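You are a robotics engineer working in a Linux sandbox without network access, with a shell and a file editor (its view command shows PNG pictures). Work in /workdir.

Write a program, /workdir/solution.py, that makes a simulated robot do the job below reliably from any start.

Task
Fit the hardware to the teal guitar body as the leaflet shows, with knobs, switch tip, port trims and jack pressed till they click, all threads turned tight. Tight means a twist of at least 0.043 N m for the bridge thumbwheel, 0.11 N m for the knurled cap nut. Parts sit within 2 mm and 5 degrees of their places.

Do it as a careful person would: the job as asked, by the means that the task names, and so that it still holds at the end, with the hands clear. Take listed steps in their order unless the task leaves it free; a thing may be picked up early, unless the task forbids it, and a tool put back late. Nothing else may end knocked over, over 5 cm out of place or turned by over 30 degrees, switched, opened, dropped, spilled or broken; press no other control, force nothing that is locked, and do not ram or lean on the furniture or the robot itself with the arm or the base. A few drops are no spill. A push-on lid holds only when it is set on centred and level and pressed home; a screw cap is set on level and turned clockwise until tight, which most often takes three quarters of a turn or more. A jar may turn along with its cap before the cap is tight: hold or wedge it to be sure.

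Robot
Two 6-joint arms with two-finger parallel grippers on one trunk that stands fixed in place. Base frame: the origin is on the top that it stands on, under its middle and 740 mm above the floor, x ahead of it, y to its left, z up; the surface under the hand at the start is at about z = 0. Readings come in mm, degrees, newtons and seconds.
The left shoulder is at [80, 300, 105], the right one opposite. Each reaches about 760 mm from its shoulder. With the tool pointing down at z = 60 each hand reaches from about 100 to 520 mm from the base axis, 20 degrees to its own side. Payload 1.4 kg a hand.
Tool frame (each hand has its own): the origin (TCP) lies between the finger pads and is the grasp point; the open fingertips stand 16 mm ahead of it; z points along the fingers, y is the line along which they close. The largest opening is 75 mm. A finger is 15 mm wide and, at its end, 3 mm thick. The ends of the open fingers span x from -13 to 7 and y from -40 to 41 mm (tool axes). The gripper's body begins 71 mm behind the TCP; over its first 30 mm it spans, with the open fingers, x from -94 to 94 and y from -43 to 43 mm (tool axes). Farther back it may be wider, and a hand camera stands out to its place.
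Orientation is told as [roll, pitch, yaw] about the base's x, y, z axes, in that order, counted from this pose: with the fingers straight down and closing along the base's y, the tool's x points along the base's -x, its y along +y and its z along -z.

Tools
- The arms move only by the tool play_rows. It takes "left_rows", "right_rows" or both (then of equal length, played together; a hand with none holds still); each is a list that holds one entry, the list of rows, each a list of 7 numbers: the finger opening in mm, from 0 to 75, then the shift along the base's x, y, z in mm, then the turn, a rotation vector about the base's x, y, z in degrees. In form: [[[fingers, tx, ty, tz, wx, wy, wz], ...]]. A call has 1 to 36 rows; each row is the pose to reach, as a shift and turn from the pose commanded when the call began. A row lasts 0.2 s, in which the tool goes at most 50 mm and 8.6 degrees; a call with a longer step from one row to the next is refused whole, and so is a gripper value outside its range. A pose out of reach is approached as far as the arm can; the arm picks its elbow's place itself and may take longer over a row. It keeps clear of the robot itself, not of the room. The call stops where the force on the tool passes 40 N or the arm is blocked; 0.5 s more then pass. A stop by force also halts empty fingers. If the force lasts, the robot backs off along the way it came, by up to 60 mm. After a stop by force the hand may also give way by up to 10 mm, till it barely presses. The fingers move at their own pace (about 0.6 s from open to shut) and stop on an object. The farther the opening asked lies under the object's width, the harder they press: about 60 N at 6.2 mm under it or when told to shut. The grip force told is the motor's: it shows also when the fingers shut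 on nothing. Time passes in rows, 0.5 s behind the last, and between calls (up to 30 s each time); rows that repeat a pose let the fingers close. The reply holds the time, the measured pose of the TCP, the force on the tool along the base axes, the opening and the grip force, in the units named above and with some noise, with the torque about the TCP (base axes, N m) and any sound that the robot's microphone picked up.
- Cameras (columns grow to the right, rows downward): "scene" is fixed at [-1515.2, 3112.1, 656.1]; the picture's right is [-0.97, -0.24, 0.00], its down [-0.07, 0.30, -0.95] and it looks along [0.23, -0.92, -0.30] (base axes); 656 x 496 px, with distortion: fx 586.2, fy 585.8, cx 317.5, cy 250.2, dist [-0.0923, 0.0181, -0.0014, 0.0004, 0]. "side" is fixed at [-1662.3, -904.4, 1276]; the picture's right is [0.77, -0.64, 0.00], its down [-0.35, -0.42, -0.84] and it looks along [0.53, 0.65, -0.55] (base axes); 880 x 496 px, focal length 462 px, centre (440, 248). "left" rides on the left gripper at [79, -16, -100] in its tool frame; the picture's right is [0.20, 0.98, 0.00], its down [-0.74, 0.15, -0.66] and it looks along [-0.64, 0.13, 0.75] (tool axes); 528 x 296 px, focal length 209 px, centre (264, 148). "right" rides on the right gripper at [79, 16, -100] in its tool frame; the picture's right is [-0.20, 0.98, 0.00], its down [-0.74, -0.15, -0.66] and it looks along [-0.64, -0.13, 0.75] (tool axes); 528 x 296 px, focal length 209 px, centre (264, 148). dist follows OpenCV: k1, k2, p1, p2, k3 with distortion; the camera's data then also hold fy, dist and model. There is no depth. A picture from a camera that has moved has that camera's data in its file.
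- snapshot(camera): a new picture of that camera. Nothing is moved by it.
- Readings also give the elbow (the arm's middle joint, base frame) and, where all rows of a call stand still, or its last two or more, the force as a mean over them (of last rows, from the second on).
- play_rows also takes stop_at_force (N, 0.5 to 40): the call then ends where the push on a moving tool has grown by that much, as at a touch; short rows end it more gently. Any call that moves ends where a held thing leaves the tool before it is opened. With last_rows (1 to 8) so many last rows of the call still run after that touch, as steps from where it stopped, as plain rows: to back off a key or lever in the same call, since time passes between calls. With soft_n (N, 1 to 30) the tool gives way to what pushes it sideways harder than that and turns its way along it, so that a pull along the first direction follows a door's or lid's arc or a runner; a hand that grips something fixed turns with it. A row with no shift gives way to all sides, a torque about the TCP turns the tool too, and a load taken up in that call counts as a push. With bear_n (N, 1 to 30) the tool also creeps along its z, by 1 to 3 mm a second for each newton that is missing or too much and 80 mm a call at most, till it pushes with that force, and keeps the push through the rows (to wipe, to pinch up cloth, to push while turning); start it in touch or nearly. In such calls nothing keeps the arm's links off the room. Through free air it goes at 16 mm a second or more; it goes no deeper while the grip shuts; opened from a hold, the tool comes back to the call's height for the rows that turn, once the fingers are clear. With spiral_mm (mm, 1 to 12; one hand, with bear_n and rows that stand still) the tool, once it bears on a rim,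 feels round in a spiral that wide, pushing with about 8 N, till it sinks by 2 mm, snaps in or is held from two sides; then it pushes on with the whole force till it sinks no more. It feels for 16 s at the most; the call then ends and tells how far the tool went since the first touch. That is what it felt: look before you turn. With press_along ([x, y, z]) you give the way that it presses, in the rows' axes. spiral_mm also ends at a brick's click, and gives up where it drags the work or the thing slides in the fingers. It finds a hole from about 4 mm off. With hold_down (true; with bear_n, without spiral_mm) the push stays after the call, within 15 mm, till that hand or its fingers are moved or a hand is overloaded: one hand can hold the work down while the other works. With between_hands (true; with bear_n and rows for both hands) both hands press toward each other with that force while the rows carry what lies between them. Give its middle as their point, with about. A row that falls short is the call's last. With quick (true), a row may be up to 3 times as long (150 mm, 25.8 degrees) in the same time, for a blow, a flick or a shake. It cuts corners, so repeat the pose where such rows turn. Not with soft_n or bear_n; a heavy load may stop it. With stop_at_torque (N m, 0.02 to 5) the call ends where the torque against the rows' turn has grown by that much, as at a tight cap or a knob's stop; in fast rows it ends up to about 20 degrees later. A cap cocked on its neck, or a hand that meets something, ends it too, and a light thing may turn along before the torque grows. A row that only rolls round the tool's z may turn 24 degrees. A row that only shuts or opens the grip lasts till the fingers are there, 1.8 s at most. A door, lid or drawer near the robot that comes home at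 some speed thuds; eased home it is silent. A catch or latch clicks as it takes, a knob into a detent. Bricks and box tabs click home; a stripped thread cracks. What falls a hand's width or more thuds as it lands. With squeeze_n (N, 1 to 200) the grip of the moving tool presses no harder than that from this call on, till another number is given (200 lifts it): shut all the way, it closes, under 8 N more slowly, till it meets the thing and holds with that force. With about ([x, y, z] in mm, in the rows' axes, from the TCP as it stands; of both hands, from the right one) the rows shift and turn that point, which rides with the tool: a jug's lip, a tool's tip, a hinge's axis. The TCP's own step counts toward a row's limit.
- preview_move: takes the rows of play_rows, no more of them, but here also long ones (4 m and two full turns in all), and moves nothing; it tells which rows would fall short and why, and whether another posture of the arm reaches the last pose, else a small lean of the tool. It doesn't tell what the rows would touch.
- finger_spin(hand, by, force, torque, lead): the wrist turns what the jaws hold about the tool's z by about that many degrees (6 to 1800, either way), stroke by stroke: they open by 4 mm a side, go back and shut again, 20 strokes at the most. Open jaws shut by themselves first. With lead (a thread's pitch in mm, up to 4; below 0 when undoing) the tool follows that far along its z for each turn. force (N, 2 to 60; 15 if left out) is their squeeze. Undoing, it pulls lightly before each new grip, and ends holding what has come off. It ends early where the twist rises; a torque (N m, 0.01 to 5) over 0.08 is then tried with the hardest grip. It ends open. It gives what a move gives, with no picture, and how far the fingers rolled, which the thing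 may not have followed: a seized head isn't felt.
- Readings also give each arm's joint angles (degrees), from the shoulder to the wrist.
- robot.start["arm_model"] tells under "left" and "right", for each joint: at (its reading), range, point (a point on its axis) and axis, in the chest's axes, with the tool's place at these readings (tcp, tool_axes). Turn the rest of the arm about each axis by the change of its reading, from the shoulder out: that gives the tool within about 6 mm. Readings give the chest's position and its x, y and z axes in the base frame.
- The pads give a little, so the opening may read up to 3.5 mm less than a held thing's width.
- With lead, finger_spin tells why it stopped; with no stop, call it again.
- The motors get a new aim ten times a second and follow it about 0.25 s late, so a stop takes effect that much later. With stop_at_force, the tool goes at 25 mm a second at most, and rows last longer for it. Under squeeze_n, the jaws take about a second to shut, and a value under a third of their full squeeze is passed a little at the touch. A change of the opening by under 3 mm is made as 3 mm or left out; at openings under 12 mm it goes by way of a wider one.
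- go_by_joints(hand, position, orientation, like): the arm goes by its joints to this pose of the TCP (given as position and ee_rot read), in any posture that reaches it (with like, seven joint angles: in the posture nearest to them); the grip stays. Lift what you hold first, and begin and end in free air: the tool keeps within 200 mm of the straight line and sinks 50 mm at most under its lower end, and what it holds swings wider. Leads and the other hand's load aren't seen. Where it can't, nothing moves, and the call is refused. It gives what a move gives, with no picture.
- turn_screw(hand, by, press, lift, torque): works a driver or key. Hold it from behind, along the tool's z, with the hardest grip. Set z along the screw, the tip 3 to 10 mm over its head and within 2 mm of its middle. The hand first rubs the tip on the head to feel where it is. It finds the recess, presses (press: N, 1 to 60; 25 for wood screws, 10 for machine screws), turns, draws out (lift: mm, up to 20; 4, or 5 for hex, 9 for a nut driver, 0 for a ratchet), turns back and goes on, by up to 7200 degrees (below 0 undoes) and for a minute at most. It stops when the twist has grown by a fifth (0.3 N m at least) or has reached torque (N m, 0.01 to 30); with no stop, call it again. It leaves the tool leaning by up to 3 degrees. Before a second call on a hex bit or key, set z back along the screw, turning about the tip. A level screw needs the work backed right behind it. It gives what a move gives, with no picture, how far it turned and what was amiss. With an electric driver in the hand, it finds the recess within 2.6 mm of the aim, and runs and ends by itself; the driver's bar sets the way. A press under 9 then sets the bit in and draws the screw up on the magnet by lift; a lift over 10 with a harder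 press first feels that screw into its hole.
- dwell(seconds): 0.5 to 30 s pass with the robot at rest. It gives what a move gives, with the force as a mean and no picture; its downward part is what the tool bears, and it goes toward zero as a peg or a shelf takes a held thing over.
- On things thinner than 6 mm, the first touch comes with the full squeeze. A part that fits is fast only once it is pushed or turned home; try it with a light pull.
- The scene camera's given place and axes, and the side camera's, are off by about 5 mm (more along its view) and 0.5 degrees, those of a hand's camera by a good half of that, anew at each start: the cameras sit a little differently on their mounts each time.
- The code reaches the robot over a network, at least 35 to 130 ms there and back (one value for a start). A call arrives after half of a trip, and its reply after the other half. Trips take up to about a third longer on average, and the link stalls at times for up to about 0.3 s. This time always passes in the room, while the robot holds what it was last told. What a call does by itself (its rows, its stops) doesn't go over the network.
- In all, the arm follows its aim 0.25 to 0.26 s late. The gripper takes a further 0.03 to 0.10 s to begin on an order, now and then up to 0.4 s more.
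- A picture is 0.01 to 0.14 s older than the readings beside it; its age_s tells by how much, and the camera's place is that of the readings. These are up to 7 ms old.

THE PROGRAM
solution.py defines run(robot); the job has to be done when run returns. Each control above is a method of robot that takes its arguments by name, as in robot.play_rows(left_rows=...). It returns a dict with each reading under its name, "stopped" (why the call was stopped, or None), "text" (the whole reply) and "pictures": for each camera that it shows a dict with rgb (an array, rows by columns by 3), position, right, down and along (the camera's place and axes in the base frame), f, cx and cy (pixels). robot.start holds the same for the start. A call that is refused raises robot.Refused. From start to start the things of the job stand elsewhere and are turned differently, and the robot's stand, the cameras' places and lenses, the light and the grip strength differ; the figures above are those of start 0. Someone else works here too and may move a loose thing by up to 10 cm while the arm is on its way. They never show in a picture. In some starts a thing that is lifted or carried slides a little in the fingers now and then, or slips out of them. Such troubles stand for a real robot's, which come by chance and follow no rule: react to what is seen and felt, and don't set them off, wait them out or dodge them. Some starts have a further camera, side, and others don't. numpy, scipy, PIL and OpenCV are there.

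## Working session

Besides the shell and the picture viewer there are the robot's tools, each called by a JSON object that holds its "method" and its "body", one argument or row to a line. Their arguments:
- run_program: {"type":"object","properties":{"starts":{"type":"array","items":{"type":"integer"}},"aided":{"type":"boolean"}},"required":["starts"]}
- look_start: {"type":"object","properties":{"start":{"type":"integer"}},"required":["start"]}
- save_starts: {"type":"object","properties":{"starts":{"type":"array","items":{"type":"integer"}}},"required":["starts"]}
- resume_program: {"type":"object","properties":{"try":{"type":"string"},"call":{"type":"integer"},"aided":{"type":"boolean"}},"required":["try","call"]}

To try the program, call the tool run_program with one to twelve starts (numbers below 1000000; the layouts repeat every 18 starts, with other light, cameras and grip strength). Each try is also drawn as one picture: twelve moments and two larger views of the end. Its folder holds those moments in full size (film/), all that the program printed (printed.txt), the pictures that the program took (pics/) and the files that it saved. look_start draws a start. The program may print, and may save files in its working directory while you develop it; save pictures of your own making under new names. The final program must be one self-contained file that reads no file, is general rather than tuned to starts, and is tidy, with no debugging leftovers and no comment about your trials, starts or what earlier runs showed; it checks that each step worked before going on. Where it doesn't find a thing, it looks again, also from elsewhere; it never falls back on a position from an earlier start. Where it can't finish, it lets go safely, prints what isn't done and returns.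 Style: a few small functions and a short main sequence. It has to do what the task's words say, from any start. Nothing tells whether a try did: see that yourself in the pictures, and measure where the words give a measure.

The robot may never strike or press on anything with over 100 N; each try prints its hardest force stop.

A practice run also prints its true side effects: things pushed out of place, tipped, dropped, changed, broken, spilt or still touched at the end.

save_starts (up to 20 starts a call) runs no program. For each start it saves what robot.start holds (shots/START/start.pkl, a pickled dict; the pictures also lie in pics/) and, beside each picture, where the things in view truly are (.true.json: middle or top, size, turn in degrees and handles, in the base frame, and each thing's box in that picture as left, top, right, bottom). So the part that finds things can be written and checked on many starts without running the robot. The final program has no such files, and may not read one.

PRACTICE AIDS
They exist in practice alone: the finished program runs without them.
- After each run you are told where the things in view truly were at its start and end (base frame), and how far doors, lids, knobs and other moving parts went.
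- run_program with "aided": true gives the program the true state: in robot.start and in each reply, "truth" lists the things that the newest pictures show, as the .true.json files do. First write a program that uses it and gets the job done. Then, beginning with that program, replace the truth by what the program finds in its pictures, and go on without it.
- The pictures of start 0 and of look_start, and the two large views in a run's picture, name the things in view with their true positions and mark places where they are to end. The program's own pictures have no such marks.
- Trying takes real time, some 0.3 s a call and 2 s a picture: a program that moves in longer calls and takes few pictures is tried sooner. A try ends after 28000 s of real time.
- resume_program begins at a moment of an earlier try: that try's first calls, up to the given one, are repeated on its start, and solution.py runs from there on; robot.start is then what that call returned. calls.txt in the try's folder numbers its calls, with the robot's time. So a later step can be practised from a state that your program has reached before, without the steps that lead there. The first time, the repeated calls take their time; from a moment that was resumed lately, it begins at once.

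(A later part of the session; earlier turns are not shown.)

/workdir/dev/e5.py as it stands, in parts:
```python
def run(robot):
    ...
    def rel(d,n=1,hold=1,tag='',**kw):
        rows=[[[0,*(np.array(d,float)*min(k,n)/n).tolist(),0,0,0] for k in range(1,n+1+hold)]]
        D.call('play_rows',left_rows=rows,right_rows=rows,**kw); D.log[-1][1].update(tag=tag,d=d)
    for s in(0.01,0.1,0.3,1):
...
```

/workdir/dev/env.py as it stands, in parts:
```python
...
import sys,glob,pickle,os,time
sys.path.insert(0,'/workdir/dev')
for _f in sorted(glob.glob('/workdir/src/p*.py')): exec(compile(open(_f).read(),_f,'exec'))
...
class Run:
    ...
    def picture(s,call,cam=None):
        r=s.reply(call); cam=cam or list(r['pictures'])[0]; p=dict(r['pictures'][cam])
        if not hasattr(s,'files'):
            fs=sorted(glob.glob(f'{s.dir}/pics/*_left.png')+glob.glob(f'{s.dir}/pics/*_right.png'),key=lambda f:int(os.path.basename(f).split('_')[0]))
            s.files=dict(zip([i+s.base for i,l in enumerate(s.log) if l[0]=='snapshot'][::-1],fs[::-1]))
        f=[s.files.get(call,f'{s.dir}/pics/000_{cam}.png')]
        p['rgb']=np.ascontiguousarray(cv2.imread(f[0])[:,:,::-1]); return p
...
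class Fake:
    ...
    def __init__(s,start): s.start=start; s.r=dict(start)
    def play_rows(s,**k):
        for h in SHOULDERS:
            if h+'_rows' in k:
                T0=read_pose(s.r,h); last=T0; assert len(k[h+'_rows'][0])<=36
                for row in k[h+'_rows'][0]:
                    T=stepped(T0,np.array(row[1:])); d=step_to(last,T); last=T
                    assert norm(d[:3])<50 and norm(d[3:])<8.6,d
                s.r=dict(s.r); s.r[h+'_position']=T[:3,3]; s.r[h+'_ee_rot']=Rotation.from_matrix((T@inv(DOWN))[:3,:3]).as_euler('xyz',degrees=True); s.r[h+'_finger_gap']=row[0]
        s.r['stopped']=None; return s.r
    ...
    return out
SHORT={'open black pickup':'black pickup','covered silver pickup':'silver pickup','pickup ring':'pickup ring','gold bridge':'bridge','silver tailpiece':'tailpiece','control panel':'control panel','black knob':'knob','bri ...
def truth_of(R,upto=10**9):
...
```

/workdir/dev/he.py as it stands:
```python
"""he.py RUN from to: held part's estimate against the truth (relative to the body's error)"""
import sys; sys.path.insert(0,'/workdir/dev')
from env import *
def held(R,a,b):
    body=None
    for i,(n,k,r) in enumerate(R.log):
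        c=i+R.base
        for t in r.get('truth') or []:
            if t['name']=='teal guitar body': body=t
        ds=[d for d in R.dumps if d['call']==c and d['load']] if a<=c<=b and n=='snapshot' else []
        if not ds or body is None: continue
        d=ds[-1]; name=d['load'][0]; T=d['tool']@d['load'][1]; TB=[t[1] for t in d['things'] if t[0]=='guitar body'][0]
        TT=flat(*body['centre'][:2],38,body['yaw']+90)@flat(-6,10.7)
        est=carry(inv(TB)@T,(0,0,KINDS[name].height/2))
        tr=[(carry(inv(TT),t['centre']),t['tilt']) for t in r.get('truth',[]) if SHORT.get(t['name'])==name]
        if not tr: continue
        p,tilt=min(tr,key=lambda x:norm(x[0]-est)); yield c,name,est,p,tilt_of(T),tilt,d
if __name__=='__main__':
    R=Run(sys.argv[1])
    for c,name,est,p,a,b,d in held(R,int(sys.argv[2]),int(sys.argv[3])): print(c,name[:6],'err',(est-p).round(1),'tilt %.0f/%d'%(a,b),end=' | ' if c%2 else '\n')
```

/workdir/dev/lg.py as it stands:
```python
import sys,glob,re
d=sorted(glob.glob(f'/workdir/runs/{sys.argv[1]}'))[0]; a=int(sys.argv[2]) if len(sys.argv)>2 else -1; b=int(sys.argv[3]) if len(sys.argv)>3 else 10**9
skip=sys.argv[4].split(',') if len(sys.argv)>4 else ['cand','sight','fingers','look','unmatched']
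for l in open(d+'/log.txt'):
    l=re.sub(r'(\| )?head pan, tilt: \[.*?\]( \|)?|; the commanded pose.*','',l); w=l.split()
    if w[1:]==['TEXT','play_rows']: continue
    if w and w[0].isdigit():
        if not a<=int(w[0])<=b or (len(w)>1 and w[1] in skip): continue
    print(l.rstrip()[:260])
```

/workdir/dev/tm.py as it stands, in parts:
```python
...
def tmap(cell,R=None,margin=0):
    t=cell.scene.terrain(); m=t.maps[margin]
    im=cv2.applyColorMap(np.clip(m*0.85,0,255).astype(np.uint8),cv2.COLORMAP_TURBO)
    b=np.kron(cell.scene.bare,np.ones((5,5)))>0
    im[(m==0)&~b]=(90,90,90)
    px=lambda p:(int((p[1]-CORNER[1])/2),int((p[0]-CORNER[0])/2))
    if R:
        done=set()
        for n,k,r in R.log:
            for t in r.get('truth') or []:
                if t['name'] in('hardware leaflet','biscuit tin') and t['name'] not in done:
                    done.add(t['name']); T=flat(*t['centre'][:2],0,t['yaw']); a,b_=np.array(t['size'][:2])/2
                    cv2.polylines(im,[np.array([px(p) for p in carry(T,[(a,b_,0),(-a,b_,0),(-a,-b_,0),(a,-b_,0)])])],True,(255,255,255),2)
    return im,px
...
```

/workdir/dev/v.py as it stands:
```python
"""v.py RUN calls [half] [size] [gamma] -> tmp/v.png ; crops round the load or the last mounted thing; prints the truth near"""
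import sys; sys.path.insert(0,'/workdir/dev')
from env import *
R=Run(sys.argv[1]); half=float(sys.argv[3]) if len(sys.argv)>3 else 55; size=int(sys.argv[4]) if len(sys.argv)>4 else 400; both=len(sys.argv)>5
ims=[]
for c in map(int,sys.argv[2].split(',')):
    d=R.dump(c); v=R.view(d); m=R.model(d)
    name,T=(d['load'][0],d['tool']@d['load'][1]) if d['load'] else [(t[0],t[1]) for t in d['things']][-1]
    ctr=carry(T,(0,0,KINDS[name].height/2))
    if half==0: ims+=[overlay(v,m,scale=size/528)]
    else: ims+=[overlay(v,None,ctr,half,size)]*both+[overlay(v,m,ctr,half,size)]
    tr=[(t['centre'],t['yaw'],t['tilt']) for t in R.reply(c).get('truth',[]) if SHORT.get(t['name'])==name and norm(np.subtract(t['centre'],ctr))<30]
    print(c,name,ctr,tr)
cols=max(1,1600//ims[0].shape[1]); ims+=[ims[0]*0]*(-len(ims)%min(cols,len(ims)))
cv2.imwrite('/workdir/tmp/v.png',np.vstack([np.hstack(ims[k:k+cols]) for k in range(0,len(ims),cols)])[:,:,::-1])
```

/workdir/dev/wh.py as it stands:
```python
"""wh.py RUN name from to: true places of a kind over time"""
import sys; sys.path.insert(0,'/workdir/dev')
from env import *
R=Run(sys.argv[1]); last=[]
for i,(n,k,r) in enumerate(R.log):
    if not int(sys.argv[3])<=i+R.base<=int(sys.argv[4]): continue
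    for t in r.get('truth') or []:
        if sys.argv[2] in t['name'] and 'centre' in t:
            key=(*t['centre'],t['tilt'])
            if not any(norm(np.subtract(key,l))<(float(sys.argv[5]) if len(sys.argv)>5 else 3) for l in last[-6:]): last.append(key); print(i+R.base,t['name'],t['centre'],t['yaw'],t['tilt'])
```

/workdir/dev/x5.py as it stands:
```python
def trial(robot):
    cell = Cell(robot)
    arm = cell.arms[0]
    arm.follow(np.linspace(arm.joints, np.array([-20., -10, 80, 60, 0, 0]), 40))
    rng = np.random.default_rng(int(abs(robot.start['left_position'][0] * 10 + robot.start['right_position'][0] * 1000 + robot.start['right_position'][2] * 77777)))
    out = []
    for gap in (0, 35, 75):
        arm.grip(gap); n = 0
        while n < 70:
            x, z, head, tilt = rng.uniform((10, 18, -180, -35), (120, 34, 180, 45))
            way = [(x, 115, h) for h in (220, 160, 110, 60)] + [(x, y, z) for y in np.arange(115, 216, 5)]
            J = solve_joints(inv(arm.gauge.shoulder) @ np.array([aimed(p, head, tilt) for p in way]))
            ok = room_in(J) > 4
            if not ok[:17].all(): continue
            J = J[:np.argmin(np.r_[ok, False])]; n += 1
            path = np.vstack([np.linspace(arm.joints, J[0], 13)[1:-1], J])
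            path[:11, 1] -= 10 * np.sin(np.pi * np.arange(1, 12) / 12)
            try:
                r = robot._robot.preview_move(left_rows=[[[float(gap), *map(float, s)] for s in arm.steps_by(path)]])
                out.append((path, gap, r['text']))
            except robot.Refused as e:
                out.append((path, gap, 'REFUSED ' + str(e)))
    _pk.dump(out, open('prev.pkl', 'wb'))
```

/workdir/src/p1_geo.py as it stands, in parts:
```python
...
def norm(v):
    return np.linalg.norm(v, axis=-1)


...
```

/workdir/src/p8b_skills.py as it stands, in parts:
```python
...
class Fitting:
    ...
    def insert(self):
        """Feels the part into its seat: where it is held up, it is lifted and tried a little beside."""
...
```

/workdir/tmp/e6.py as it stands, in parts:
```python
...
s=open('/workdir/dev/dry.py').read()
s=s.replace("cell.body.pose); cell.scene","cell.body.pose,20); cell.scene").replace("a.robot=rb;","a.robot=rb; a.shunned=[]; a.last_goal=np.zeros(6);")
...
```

View /workdir/tmp/v.png

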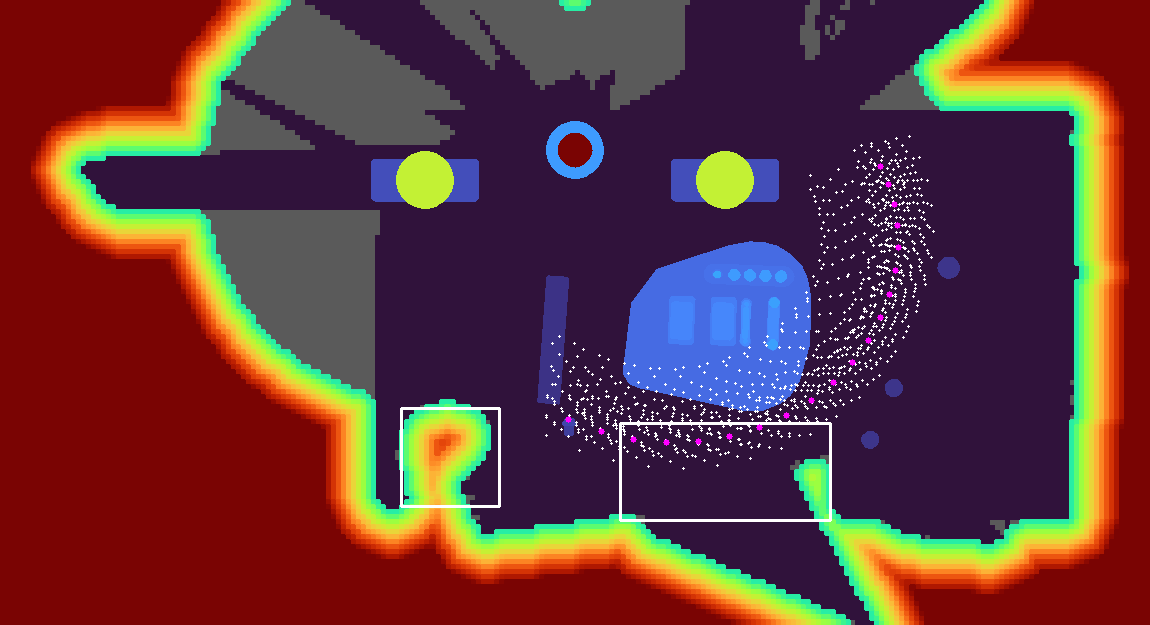

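```bash
cd /workdir; python3 - <<'E'
import sys; sys.path.insert(0,'dev')
from env import *
R=Run('018_start24')
for i in list(range(1786,1792))+list(range(1798,1803)):
    n,k,r=R.log[i]
    if n=='play_rows': print(i,r.get('right_position'),r.get('right_ee_rot'),r.get('right_joint angles'),r['right_elbow'],r.get('right_ft_force'),r['left_position'],len(k.get('right_rows',[[]])[0]))
import glob
for d in sorted(glob.glob('runs/01[678]_start*')):
    R=Run(os.path.basename(d)); s={}
    for i,(n,k,r) in enumerate(R.log):
        for t in r.get('truth') or []:
            if t['name'] in('hardware leaflet','biscuit tin','lid','peg board','teal guitar body') and 'centre' in t: s.setdefault(t['name'],[]).append((i,*t['centre'][:2]))
    print(os.path.basename(d),{k:(round(float(norm(np.subtract(v[0][1:],v[-1][1:])))),v[int(np.argmax([norm(np.subtract(v[0][1:],u[1:]))>3 for u in v]))][0]) for k,v in s.items() if norm(np.subtract(v[0][1:],v[-1][1:]))>2})
E
python3 dev/tm.py 018_start18: 018_start19: 018_start23: 018_start25: 018_start28: 018_start29: 018_start30: 018_start31: 018_start32: 018_start33: 018_start34:
```

```text
1787 [450.3, -605.4, 141.9] [-16.1, -1.5, 60.0] [-33.8, 37.2, 0.0, 53.1, 73.7, 87.6, -93.2] [209.0, -400.0, 315.1] [-3.4, 2.9, -1.9] [6.4, 601.2, 187.1] 13
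1789 [271.9, -747.2, 171.6] [7.3, -30.8, -62.6] [-67.6, 35.4, 0.0, 50.0, 64.4, 80.1, -4.4] [126.0, -460.2, 319.9] [3.1, -0.8, 3.2] [6.5, 601.2, 187.1] 22
1790 [184.0, -696.8, 210.4] [-25.0, 29.5, 21.7] [-55.1, 12.1, 0.0, 85.8, 60.6, 122.1, -89.7] [103.1, -362.1, 362.9] [1.6, -2.1, 1.4] [6.5, 601.3, 187.1] 19
1798 [390.2, -614.2, 163.5] [-24.1, 3.4, 21.8] [-33.2, 30.0, 0.0, 62.6, 69.0, 106.2, -58.4] [187.1, -382.8, 333.9] [2.4, -2.4, 1.2] [6.5, 601.3, 187.2] 8
1800 [197.1, -759.3, 139.6] [-6.7, -30.0, -45.4] [-73.8, 27.9, 0.0, 68.9, 53.4, 82.3, -24.6] [99.9, -438.2, 338.0] [0.5, 1.5, -1.1] [6.6, 601.4, 187.2] 16
1801 [118.1, -730.4, 155.2] [-6.0, -30.1, -74.3] [-80.7, 17.4, 0.0, 80.1, 51.9, 92.7, -5.6] [75.9, -398.1, 356.9] [1.1, -2.7, 0.0] [6.5, 601.4, 187.3] 8
016_start0 {}
016_start1 {}
016_start13 {}
016_start17 {}
016_start2 {'hardware leaflet': (6, 946)}
016_start3 {}
016_start4 {'hardware leaflet': (10, 1404)}
016_start5 {}
016_start6 {}
016_start7 {}
016_start8 {}
016_start9 {}
017_start10 {}
017_start11 {}
017_start12 {}
017_start14 {}
017_start15 {}
017_start16 {}
018_start18 {}
018_start19 {}
018_start23 {'peg board': (12, 1288), 'hardware leaflet': (187, 305)}
018_start24 {'teal guitar body': (13, 428), 'hardware leaflet': (233, 1470)}
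018_start25 {}
018_start28 {}
018_start29 {}
018_start30 {}
018_start31 {}
018_start32 {}
018_start33 {}
018_start34 {}
```

View /workdir/tmp/v.png

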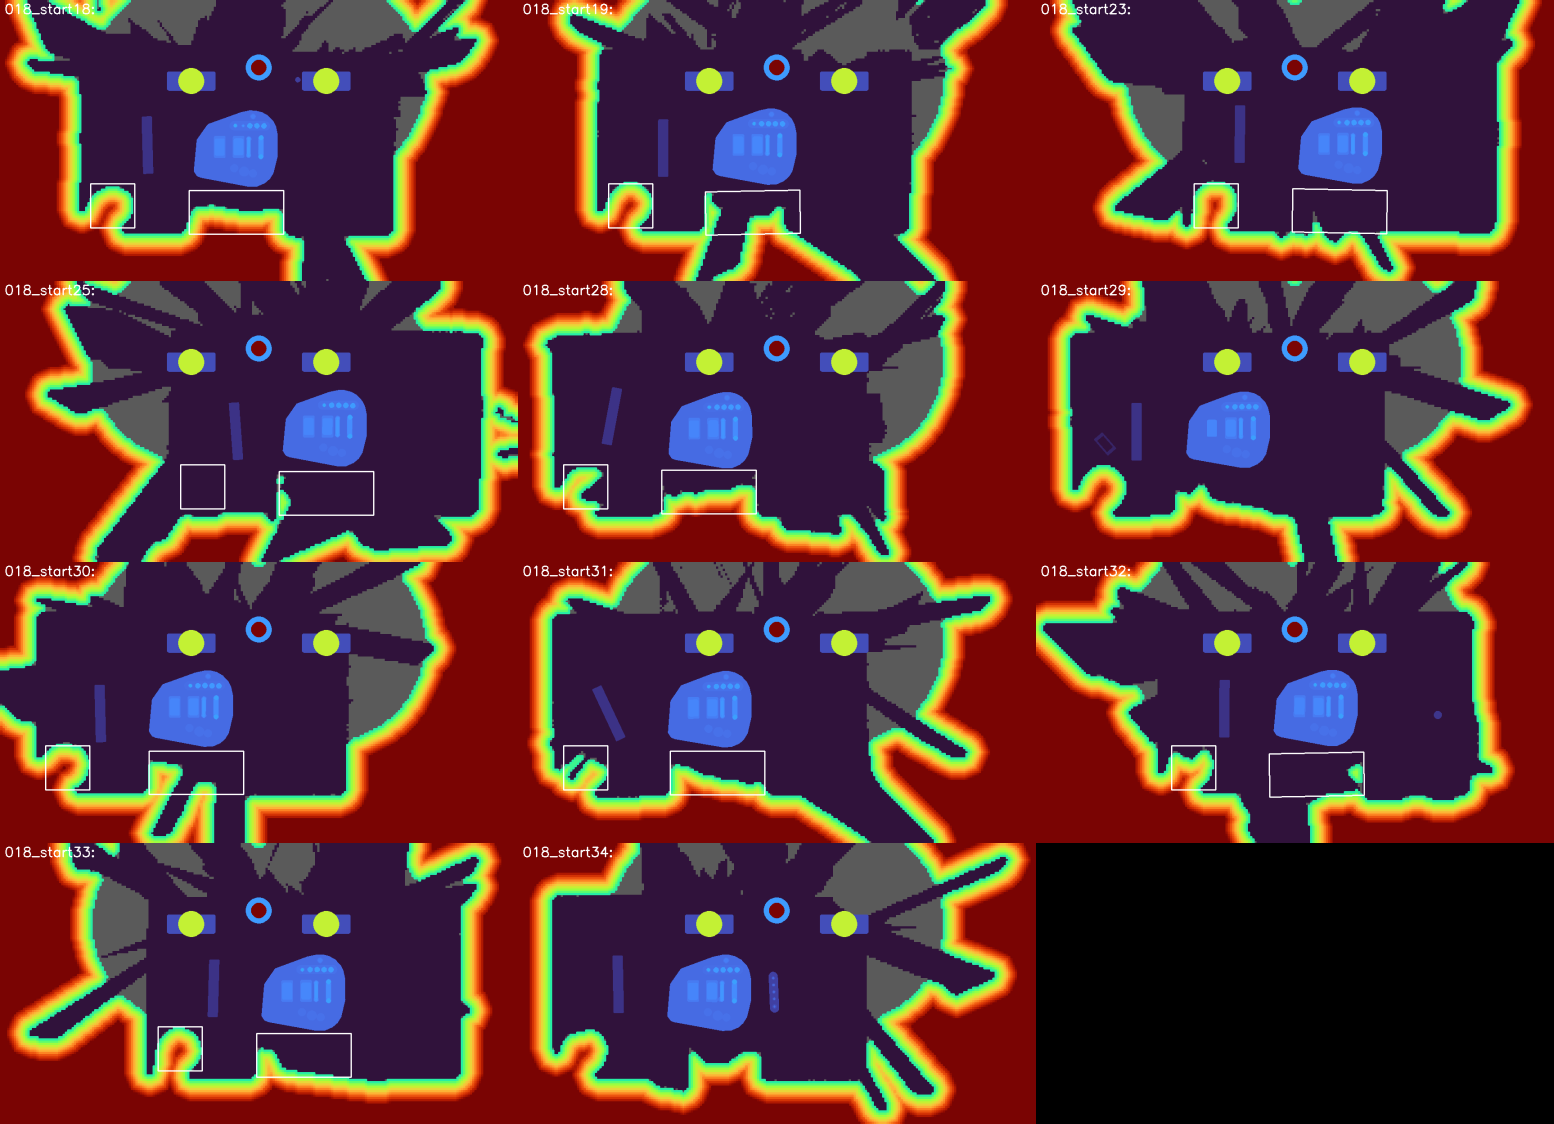

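```bash
cd /workdir; cat > dev/pv.py <<'E'
"""pv.py RUN calls [width]: plain pictures"""
import sys; sys.path.insert(0,'/workdir/dev')
from env import *
R=Run(sys.argv[1]); w=int(sys.argv[3]) if len(sys.argv)>3 else 528; ims=[]
for c in map(int,sys.argv[2].split(',')):
    im=cv2.resize(R.picture(c)['rgb'],None,fx=w/528,fy=w/528,interpolation=cv2.INTER_CUBIC); cv2.putText(im,str(c),(4,20),0,0.7,(255,0,255),2); ims.append(im)
cols=max(1,1600//w); ims+=[ims[0]*0]*(-len(ims)%min(cols,len(ims)))
cv2.imwrite('/workdir/tmp/v.png',np.vstack([np.hstack(ims[k:k+cols]) for k in range(0,len(ims),cols)])[:,:,::-1])
E
python3 dev/pv.py 018_start24 1786,1788,1791,1793,1799,1802; python3 -c "
import cv2
a=cv2.imread('/workdir/runs/018_start24/pics/000_side.png');b=cv2.imread('/workdir/runs/018_start24/film/11_2681s.png');print(a.shape,b.shape)
cv2.imwrite('/workdir/tmp/w.png',a)"
```

```text
(496, 880, 3) (400, 640, 3)
```

View /workdir/tmp/v.png

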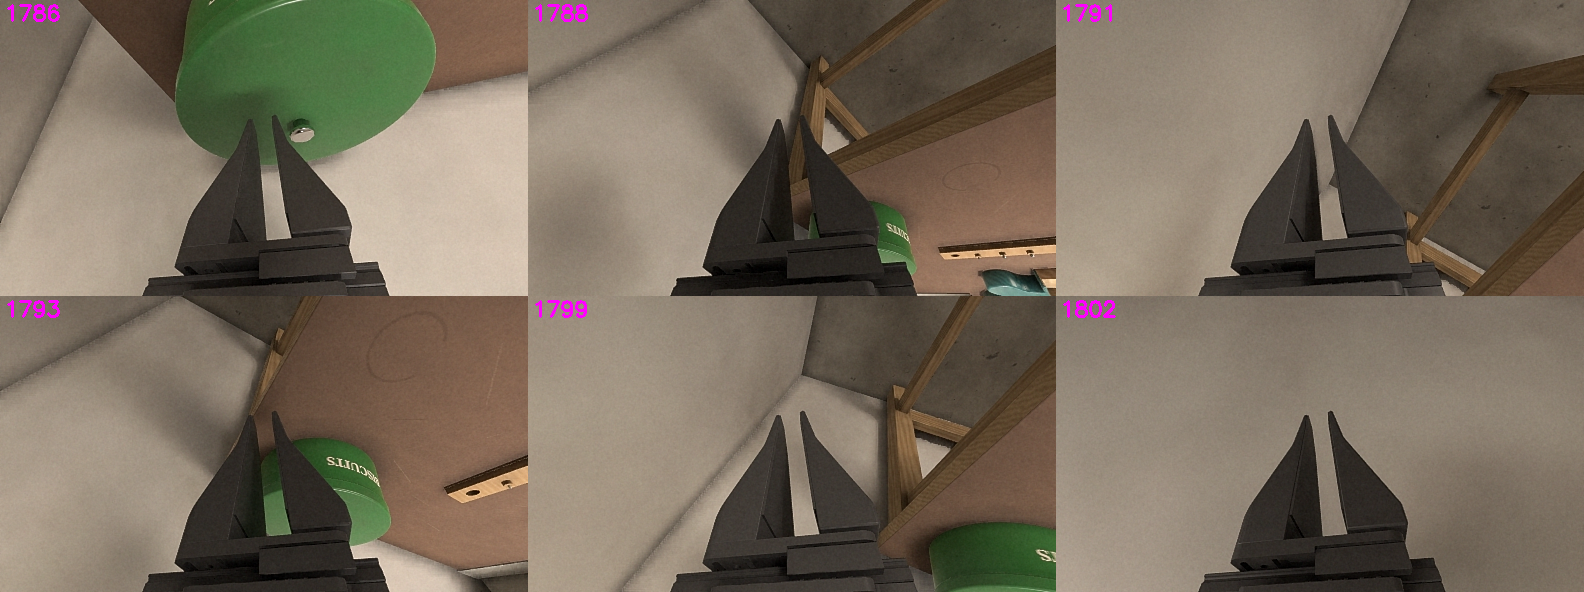

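View /workdir/tmp/w.png

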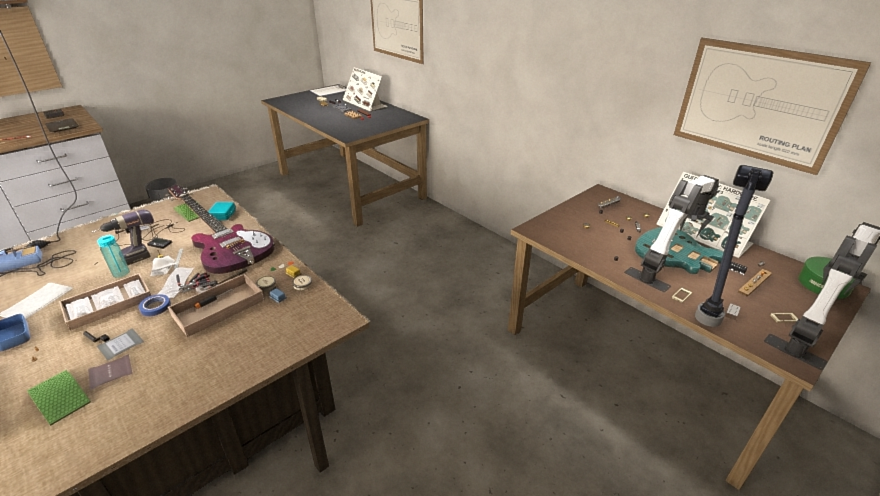

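```bash
cd /workdir; python3 dev/lg.py 018_start24 119 124; python3 dev/wh.py 018_start24 "silver pickup" 0 200;  python3 dev/lg.py 018_start24 345 450 cand,sight,fingers,look,unmatched,push,line,load,focus,gripped;  python3 dev/lg.py 018_start24 739 743 cand; python3 dev/wh.py 018_start24 "gold bridge" 0 800; python3 dev/lg.py 018_start24 843 846 cand;  python3 dev/wh.py 018_start24 "switch tip" 0 900
```

```text
119 focus 0.67 723 [0.15 -0.19 -0.26 0.15 -0.02 0.08]
119 INSPECT black pickup 0.79 301 0.46 [-0.54 -0.23 0.35 -0.02 -0.17 0.13]
119 locate black pickup 0.79 299 [-0.40 -0.18 0.00 0.00 -0.00 0.11]
119 CHECKPOINT black pickup real 221 cpu 20
119 PLAN silver pickup left 45.0 True 0.00 0.00 [90.5 -54.5] 51
121 gone silver pickup [90.4 -54.5] 0.19
121 new silver pickup [140.2 -137.4] 104.1 0.77
121 PRINT silver pickup: the silver pickup is gone
121 PLAN silver pickup left 0.73 True 0.00 0.00 [139.0 -136.6] 51
0 covered silver pickup [103.0, -54.0, 12.0] -79.0 0
120 covered silver pickup [142.0, -117.0, 12.0] -75.0 0
121 covered silver pickup [154.0, -136.0, 12.0] -75.0 0
129 covered silver pickup [154.0, -136.0, 55.0] -75.0 0
130 covered silver pickup [353.0, 229.0, 77.0] -90.0 0
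133 covered silver pickup [354.0, 224.0, 53.0] -90.0 0
136 covered silver pickup [353.0, 223.0, 50.0] -90.0 1
141 covered silver pickup [352.0, 227.0, 52.0] -90.0 0
144 covered silver pickup [352.0, 229.0, 50.0] -90.0 1
148 covered silver pickup [352.0, 229.0, 47.0] -90.0 1
149 covered silver pickup [352.0, 229.0, 43.0] -90.0 1
151 covered silver pickup [352.0, 229.0, 40.0] -90.0 0
165 covered silver pickup [353.0, 224.0, 53.0] -90.0 1
168 covered silver pickup [353.0, 224.0, 50.0] -90.0 1
172 covered silver pickup [351.0, 227.0, 52.0] -90.0 1
175 covered silver pickup [352.0, 229.0, 50.0] -90.0 0
179 covered silver pickup [352.0, 229.0, 47.0] -90.0 0
181 covered silver pickup [352.0, 229.0, 43.0] -90.0 1
183 covered silver pickup [352.0, 229.0, 40.0] -90.0 1
346 TRY cap nut 0 [0.00 0.00] [-0.16 0.35 6.85 -0.21 0.16 0.17] 8.79 [2.20 2.60 6.50]
350 RANGE left 120.0 200 0.00
358 STROKE 316.0 -0.02 0.03 14.9 [-1.50 -0.80 -2.70] None 0
364 STROKE 512.0 -0.01 -0.01 14.6 [4.00 0.20 0.10] None 0
370 STROKE 708.0 0.04 0.04 14.9 [2.90 1.10 0.40] None 0
378 STROKE 904.0 0.01 0.10 14.6 [3.60 1.20 0.00] None 0
385 STROKE 1100.0 0.01 0.00 14.6 [3.80 -0.40 3.50] None 0
391 STROKE 1296.0 -0.04 0.04 14.6 [1.20 0.80 1.60] None 0
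397 STROKE 1492.0 -0.01 0.01 14.6 [2.70 1.30 0.40] None 0
403 STROKE 1688.0 0.02 0.05 14.9 [4.40 0.10 0.20] None 0
410 STROKE 1884.0 0.03 0.00 14.6 [2.20 0.80 0.50] None 0
417 STROKE 2080.0 0.05 0.00 14.9 [2.90 0.20 2.30] None 0
424 TEXT play_rows stopped in row 16 (left hand): the torque grew by the amount asked
424 STROKE 2176.0 0.01 -0.04 14.6 [-2.40 -0.50 -0.60] stopped in row 16 (left hand): the torque grew by the amount asked
430 PRINT cap nut: the fingers did not close well on the cap nut
431 RANGE left 2176.0 200 0.00
433 PRINT cap nut: the cap nut was moved
433 RANGE left 2176.0 200 0.00
440 TEXT play_rows stopped in row 4 (left hand): the torque grew by the amount asked
440 STROKE 2188.0 0.03 -0.03 14.6 [1.40 1.50 2.30] stopped in row 4 (left hand): the torque grew by the amount asked
447 TEXT play_rows stopped in row 2 (left hand): the torque grew by the amount asked
447 STROKE 2192.0 0.03 -0.04 14.9 [3.30 2.20 2.40] stopped in row 2 (left hand): the torque grew by the amount asked
450 INSPECT cap nut 0.69 81 1.77 [-0.19 -0.05 1.54 1.59 0.41 0.01]
450 locate cap nut 0.65 79 [-0.47 0.35 0.00 -0.00 0.00 -0.00]
450 CHECKPOINT cap nut real 1007 cpu 43
450 PLAN cap nut left 16.9 True 10.00 10.0 [398.3 -43.3] 29
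739 focus 0.70 1144 [0.40 -0.13 0.50 -0.18 -0.16 -0.06]
739 INSPECT thumbwheel 0.57 99 1.07 [-0.52 -0.42 0.74 2.18 0.22 -0.00]
739 locate thumbwheel 0.57 98 [-0.76 -0.18 0.00 0.00 -0.00 -0.01]
739 CHECKPOINT thumbwheel real 1927 cpu 53
739 PLAN bridge left 21.5 True 7.00 7.00 [363.2 663.0] 26
741 sight knob 0.99 22 0.63 [-0.73 0.21 -0.32 0.02 0.02 -0.02]
741 sight control panel 0.72 370 3.74 [0.96 3.96 -1.77 1.13 -0.56 -0.59]
741 sight small port trim 0.70 68 1.21 [-1.09 0.31 1.00 0.01 -0.17 -0.05]
741 sight bridge 0.80 150 10.7 [1.77 8.56 2.26 -0.69 0.09 0.07]
741 sight large port trim 0.80 121 0.37 [-0.65 0.11 -0.10 0.01 0.10 0.06]
741 sight knob 1.00 38 1.50 [0.88 6.71 -4.51 -0.03 -0.02 -0.04]
741 look left [51.4 47.0 49.6 69.3 5.59 36.6] [0.61 0.12] 6
741 PRINT bridge: the bridge was moved
741 PLAN bridge left 28.2 True 14.0 14.0 [364.9 672.6] 26
743 sight control panel 0.71 353 3.31 [1.43 1.27 -1.39 1.08 -0.18 -0.13]
743 sight small port trim 0.64 24 1.24 [1.58 -0.32 -0.63 -0.01 0.06 0.10]
743 sight bridge 0.57 156 2.36 [1.63 -0.99 0.34 0.16 -0.02 -0.61]
743 sight large port trim 0.80 118 1.00 [1.35 -0.99 0.23 -0.07 0.09 -0.44]
743 sight knob 1.00 39 1.84 [2.11 5.54 -4.83 -0.03 0.02 0.07]
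743 look left [50.2 49.1 44.9 72.9 10.5 36.6] [0.62 0.13] 5
0 gold bridge [374.0, 675.0, 6.0] 3.0 0
750 gold bridge [374.0, 674.0, 49.0] 3.0 0
751 gold bridge [358.0, 348.0, 95.0] -91.0 0
754 gold bridge [356.0, 341.0, 69.0] -92.0 1
758 gold bridge [357.0, 340.0, 64.0] -92.0 1
763 gold bridge [358.0, 342.0, 66.0] -92.0 1
766 gold bridge [356.0, 344.0, 67.0] -92.0 1
770 gold bridge [357.0, 344.0, 64.0] -92.0 1
771 gold bridge [356.0, 344.0, 60.0] -92.0 1
772 gold bridge [357.0, 344.0, 57.0] -92.0 1
774 gold bridge [357.0, 344.0, 52.0] -92.0 1
843 focus 0.54 1118 [0.38 0.04 0.92 -0.15 0.12 -0.15]
843 INSPECT control panel 0.51 440 -0.26 [0.17 -0.25 -0.43 -0.11 -0.03 -0.09]
843 locate control panel 0.49 441 [0.02 -0.07 -0.00 0.00 0.00 -0.04]
843 CHECKPOINT control panel real 2106 cpu 82
843 PLAN switch tip left 61.0 True 20.0 20.0 [448.0 -56.2] 23
845 sight switch tip 0.70 298 7.40 [-8.78 8.44 0.81 0.64 0.32 -0.09]
845 unmatched jack 0.26 72
845 look left [-31.8 50.0 45.8 71.1 -19.6 98.4] [0.80 0.13] 1
845 PRINT switch tip: the switch tip was moved
845 PLAN switch tip left 42.4 True 20.0 20.0 [439.5 -48.0] 23
0 amber switch tip [451.0, -42.0, 29.0] -93.0 0
458 amber switch tip [452.0, -45.0, 29.0] -94.0 0
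853 amber switch tip [453.0, -43.0, 76.0] -94.0 0
854 amber switch tip [260.0, 285.0, 95.0] -63.0 1
857 amber switch tip [256.0, 286.0, 75.0] -63.0 0
859 amber switch tip [257.0, 286.0, 72.0] -62.0 0
861 amber switch tip [257.0, 286.0, 67.0] -62.0 0
866 amber switch tip [260.0, 287.0, 69.0] -63.0 0
868 amber switch tip [260.0, 287.0, 66.0] -63.0 1
870 amber switch tip [260.0, 287.0, 63.0] -63.0 1
873 amber switch tip [260.0, 287.0, 58.0] -63.0 1
```

```bash
cd /workdir; cat > dev/rw.py <<'E'
"""rw.py RUN from to [thing]: readings of each move"""
import sys; sys.path.insert(0,'/workdir/dev')
from env import *
R=Run(sys.argv[1])
for i in range(int(sys.argv[2]),int(sys.argv[3])+1):
    n,k,r=R.log[i-R.base]
    if n!='play_rows': continue
    h='left' if 'left_rows' in k else 'right'; rows=k[h+'_rows'][0]
    print(i,h[0],len(rows),np.round(rows[-1],1),r[h+'_position'],r[h+'_ee_rot'],'F',r[h+'_ft_force'],'M',r[h+'_moment'][2],'gap',r[h+'_finger_gap'],'STOP' if r['stopped'] else '',[(*t['centre'],t['yaw'],t['tilt']) for t in r.get('truth') or [] if len(sys.argv)>4 and sys.argv[4] in t['name']])
E
python3 dev/rw.py 018_start24 417 432 "guitar"; python3 dev/rw.py 018_start24 423 432 "cap nut" | sed 's/.*gap//'
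```

```text
417 l 16 [  0.    5.3  -1.9   1.5   2.8   1.6 -95.2] [398.1, 411.7, 70.0] [1.7, 0.1, -77.7] F [2.9, 0.2, 2.3] M 0.0 gap 14.9  [(358.0, 302.0, 29.0, -90.0, 0)]
418 l 1 [25.  0.  0.  0.  0.  0.  0.] [400.7, 413.1, 70.5] [2.9, 0.4, -77.7] F [2.1, 0.9, 0.5] M 0.03 gap 24.8  [(358.0, 302.0, 29.0, -90.0, 0)]
419 l 17 [ 25.   -8.3   1.8  -2.4  -3.6  -1.  101.3] [388.8, 415.5, 67.4] [-0.2, -1.3, 23.3] F [2.0, 0.8, 0.8] M 0.03 gap 24.8  [(358.0, 302.0, 29.0, -90.0, 0)]
420 l 16 [25.   1.7 -5.5  1.4 -1.4 -1.4 95.2] [392.0, 410.6, 69.3] [-2.3, -0.6, 118.3] F [1.3, -0.4, 0.5] M 0.0 gap 24.8  [(358.0, 302.0, 29.0, -90.0, 0)]
421 l 2 [25.  -1.1  0.  -0.4 -0.2  0.3  0.3] [391.6, 411.3, 69.4] [-2.4, -0.6, 118.8] F [1.8, 0.3, 2.5] M -0.03 gap 24.8  [(358.0, 302.0, 29.0, -90.0, 0)]
422 l 2 [25.  -0.9 -0.5 -0.5 -0.3  0.4 -0.1] [390.5, 410.5, 69.3] [-2.1, -0.6, 118.8] F [-2.1, 0.0, 0.8] M 0.01 gap 24.8  [(358.0, 302.0, 29.0, -90.0, 0)]
423 l 1 [0. 0. 0. 0. 0. 0. 0.] [390.1, 410.4, 69.0] [-1.9, -0.6, 118.8] F [0.0, -0.7, 1.8] M 0.01 gap 14.6  [(358.0, 302.0, 29.0, -90.0, 0)]
424 l 17 [   0.     2.5    5.1   -0.9    2.3    2.3 -101.4] [392.0, 413.9, 68.5] [1.0, -2.0, 21.3] F [-2.4, -0.5, -0.6] M -0.04 gap 14.6 STOP [(358.0, 302.0, 29.0, -90.0, 0)]
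425 l 1 [25.  0.  0.  0.  0.  0.  0.] [391.4, 413.5, 67.8] [1.0, -2.0, 21.4] F [0.2, 0.9, 0.4] M -0.03 gap 24.6  [(358.0, 302.0, 29.0, -90.0, 0)]
426 l 18 [25.  -0.8 -3.5  0.7 -2.6 -2.4 97. ] [389.7, 420.8, 69.1] [-2.8, -3.2, 119.0] F [-0.7, 7.0, 6.9] M -0.07 gap 24.6  [(358.0, 301.0, 29.0, -90.0, 0)]
427 l 2 [ 25.    1.  -10.9  -0.6  -2.9  -0.4  -0.4] [389.7, 419.2, 68.5] [-2.7, -3.0, 119.1] F [-4.5, 7.3, 9.3] M -0.11 gap 24.6  [(358.0, 301.0, 29.0, -90.0, 0)]
428 l 2 [25.   0.9 -9.3 -0.  -2.6 -0.4 -0.6] [394.0, 407.4, 68.2] [-2.1, 0.9, 118.6] F [-1.5, 6.8, 8.4] M -0.11 gap 24.3  [(361.0, 290.0, 29.0, -92.0, 0)]
429 l 2 [25.  -3.5  2.5  0.2  1.1  1.  -0.1] [393.7, 407.3, 68.5] [-2.2, 0.4, 118.7] F [0.2, 7.5, 8.6] M -0.13 gap 24.3  [(361.0, 290.0, 29.0, -92.0, 0)]
430 l 1 [0. 0. 0. 0. 0. 0. 0.] [388.6, 404.9, 67.9] [-0.9, 0.1, 118.8] F [-1.3, 6.6, 6.2] M -0.01 gap 0.0  [(361.0, 289.0, 29.0, -92.0, 0)]
431 l 4 [ 0.   0.4 -0.4 35.   0.  -0.  -0. ] [388.6, 394.4, 101.6] [0.5, 2.7, 118.4] F [0.1, -0.6, -1.5] M -0.01 gap 0.0  [(361.0, 288.0, 29.0, -92.0, 0)]
432 l 6 [25.   2.2 17.3 20.6  4.2 -0.5 -7.7] [392.2, 409.5, 125.0] [-2.1, -0.1, 110.5] F [-0.5, 0.2, 0.0] M 0.02 gap 25.1  [(361.0, 288.0, 29.0, -92.0, 0)]
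 14.6  [(394.0, 412.0, 56.0, 56.0, 0)]
 14.6 STOP [(394.0, 412.0, 56.0, -42.0, 0)]
 24.6  [(394.0, 412.0, 56.0, -42.0, 0)]
 24.6  [(394.0, 412.0, 56.0, -42.0, 0)]
 24.6  [(394.0, 412.0, 56.0, -42.0, 0)]
 24.3  [(400.0, 399.0, 56.0, -43.0, 0)]
 24.3  [(400.0, 399.0, 56.0, -43.0, 0)]
 0.0  [(401.0, 398.0, 56.0, -42.0, 0)]
 0.0  [(401.0, 398.0, 56.0, -42.0, 0)]
 25.1  [(401.0, 398.0, 56.0, -42.0, 0)]
```

```bash
cd /workdir; python3 dev/lg.py 018_start24 880 990 cand,sight,fingers,look,unmatched,push,line,focus,TEXT | cut -c1-170 | head -60; python3 dev/he.py 018_start24 890 960;  python3 dev/v.py 018_start24 $(grep "TRY knob" runs/018_start24/log.txt | head -4 | cut -d' ' -f1 | paste -sd,) 35 400 1
```

```text
880 INSPECT switch tip 0.81 26 -1.05 [-0.20 -0.08 -1.16 1.24 -0.16 0.00]
880 locate switch tip 0.84 27 [-0.08 -0.38 -0.00 0.00 0.00 0.00]
880 CHECKPOINT switch tip real 2186 cpu 85
880 PLAN knob left 0.00 True 0.00 0.00 [79.4 476.3] 32
887 at grasp [-0.11 -0.07 -0.08 -0.04 -0.27 0.10]
888 gripped 17.8 19 [0.30 -0.50 -0.80]
891 new knob [426.0 779.9] 0.16 0.86
892 load False 0.89 33 [0.42 0.01 0.03 0.01 -0.04 -0.00]
892 locate control panel 0.60 490 [-0.06 0.00 -0.00 0.00 -0.00 -0.04]
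895 load False 0.96 33 [0.06 -0.08 0.03 0.01 -0.05 0.00]
895 locate control panel 0.61 509 [-0.03 -0.04 -0.00 0.00 -0.00 -0.06]
897 load False 0.96 33 [-0.05 -0.10 0.03 0.02 -0.04 -0.01]
897 locate control panel 0.61 512 [-0.05 0.03 -0.00 0.00 -0.00 0.01]
902 load False 0.87 33 [0.02 0.13 0.02 -0.00 -0.04 0.00]
902 locate control panel 0.62 516 [-0.05 0.06 -0.00 0.00 -0.00 0.03]
902 PROBE knob 0.41 [0.53 0.08 -0.84] [0.53 4.94 12.8 -0.18 -0.12 -0.41] [4.60 -0.50 11.2]
905 load True 0.99 33 [-0.00 -0.00 -0.00 0.00 -0.00 0.00]
905 locate control panel 0.61 501 [-0.02 -0.00 0.00 0.00 -0.00 0.01]
909 load True 0.90 33 [-0.00 0.00 0.00 0.00 -0.00 0.00]
909 locate control panel 0.62 498 [-0.04 0.01 -0.00 0.00 -0.00 0.02]
909 TRY knob 0 [0.00 0.00] [-0.39 -0.09 12.2 -0.15 -0.18 0.31] 12.4 [3.20 0.10 10.7]
912 load True 0.99 33 [-0.00 -0.00 -0.00 0.00 -0.00 0.00]
912 locate control panel 0.62 501 [-0.03 -0.00 -0.00 0.00 -0.00 0.00]
914 load True 0.99 33 [-0.00 0.00 -0.00 0.00 -0.00 0.00]
914 locate control panel 0.63 500 [-0.02 0.00 -0.00 0.00 -0.00 0.00]
918 load True 0.93 33 [-0.00 -0.00 0.00 0.00 -0.00 0.00]
918 locate control panel 0.63 497 [-0.02 0.03 -0.00 0.00 -0.00 0.02]
918 TRY knob 1 [0.00 0.00] [-0.67 -0.14 12.2 0.03 0.10 -0.38] 12.4 [-1.50 -1.90 6.00]
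922 load True 0.96 33 [-0.00 0.00 -0.00 0.00 -0.00 0.00]
922 locate control panel 0.62 503 [-0.03 -0.01 -0.00 0.00 -0.00 -0.01]
923 load True 0.96 33 [-0.00 -0.00 -0.00 0.00 -0.00 0.00]
923 locate control panel 0.63 502 [-0.03 0.02 -0.00 0.00 -0.00 0.01]
928 load True 0.99 33 [-0.00 0.00 -0.00 0.00 -0.00 0.00]
928 locate control panel 0.62 499 [-0.03 0.03 0.00 0.00 -0.00 0.05]
928 TRY knob 2 [-0.49 -0.07] [-0.67 0.15 12.2 0.08 0.02 -0.00] 12.4 [3.40 1.60 10.8]
932 load True 0.99 33 [-0.00 -0.00 -0.00 0.00 -0.00 0.00]
932 locate control panel 0.64 504 [-0.01 -0.00 0.00 0.00 -0.00 0.01]
934 load True 0.93 33 [-0.00 0.00 -0.00 0.00 -0.00 0.00]
934 locate control panel 0.61 506 [-0.01 0.02 -0.00 0.00 -0.00 0.01]
938 load True 0.99 33 [-0.00 0.00 -0.00 0.00 -0.00 -0.00]
938 locate control panel 0.64 502 [-0.02 0.02 0.00 0.00 -0.00 0.03]
938 TRY knob 3 [0.47 0.41] [-0.12 0.31 12.3 0.02 0.13 0.15] 12.4 [3.30 1.50 8.40]
942 load True 0.93 33 [-0.00 0.00 0.00 0.00 -0.00 0.00]
942 locate control panel 0.64 504 [-0.01 -0.00 0.00 0.00 -0.00 -0.02]
944 load True 0.99 33 [-0.00 -0.00 -0.00 0.00 -0.00 0.00]
944 locate control panel 0.62 503 [-0.02 -0.02 -0.00 0.00 -0.00 0.03]
948 load True 0.96 33 [-0.00 -0.00 0.00 0.00 -0.00 -0.00]
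948 locate control panel 0.60 501 [-0.02 -0.00 -0.00 0.00 -0.00 0.01]
948 TRY knob 4 [0.02 -0.61] [-0.27 -0.90 12.2 -0.21 -0.19 -0.45] 12.4 [3.30 1.20 11.2]
952 load True 0.90 33 [0.00 -0.00 0.00 0.00 -0.00 -0.00]
952 locate control panel 0.64 515 [0.00 0.01 -0.00 0.00 -0.00 0.00]
954 load True 0.93 33 [0.00 -0.00 0.00 0.00 -0.00 -0.00]
954 locate control panel 0.63 511 [-0.02 0.02 -0.00 0.00 -0.00 0.01]
959 load True 0.93 33 [-0.00 -0.00 -0.00 0.00 -0.00 -0.00]
959 locate control panel 0.64 508 [-0.01 0.00 0.00 0.00 -0.00 0.02]
959 PROBE knob -0.14 [0.52 0.09 -0.85] [-0.42 5.06 12.3 -0.21 0.27 -0.10] [3.20 1.30 10.4]
963 load True 0.99 33 [-0.00 -0.00 -0.00 0.00 -0.00 -0.00]
963 locate control panel 0.61 502 [-0.02 0.05 0.00 0.00 -0.00 0.00]
967 load True 0.96 33 [0.00 0.00 0.00 0.00 -0.00 0.00]
967 locate control panel 0.65 497 [-0.01 0.01 0.00 0.00 -0.00 0.01]
891 knob err [ 3.  -1.2  0.1] tilt 0/0 | 892 knob err [ 1.8 -0.9 -0. ] tilt 0/0
895 knob err [0.9 0.  0.1] tilt 0/0 | 897 knob err [ 1.5 -0.6  0.7] tilt 0/0 | 902 knob err [ 0.9 -0.   0.1] tilt 0/0
905 knob err [1.2 0.1 0.4] tilt 0/0 | 909 knob err [ 1.9  0.  -0.4] tilt 0/0 | 912 knob err [ 1.  -0.4  0.1] tilt 0/0
914 knob err [ 0.9 -0.2  0.1] tilt 0/0
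918 knob err [ 1.6 -0.1 -0.5] tilt 0/0
922 knob err [ 1.1  0.4 -0.2] tilt 0/0
923 knob err [ 1.  -0.6 -0.2] tilt 0/0 | 928 knob err [ 1.4  0.3 -0.4] tilt 0/0
932 knob err [ 1.2 -0.1 -0.2] tilt 0/0
934 knob err [1.5 0.  0.5] tilt 0/0
938 knob err [ 0.8  0.5 -0.3] tilt 0/0
942 knob err [ 1.   0.2 -0.1] tilt 0/0
944 knob err [ 0.7  0.3 -0.3] tilt 0/0
948 knob err [ 1.6  0.3 -0.5] tilt 0/0
952 knob err [1.  0.5 0.6] tilt 0/0
954 knob err [ 1.2  0.3 -0.3] tilt 0/0
959 knob err [ 1.4  0.3 -0.4] tilt 0/0 | 909 knob [257.42 410.59  63.53] [([268.0, 412.0, 64.0], -101.0, 0)]
918 knob [257.09 410.55  63.48] [([268.0, 412.0, 64.0], -102.0, 0)]
928 knob [256.93 410.86  63.53] [([268.0, 412.0, 64.0], -102.0, 0)]
938 knob [257.4  411.08  63.62] [([269.0, 412.0, 64.0], -101.0, 0)]
```

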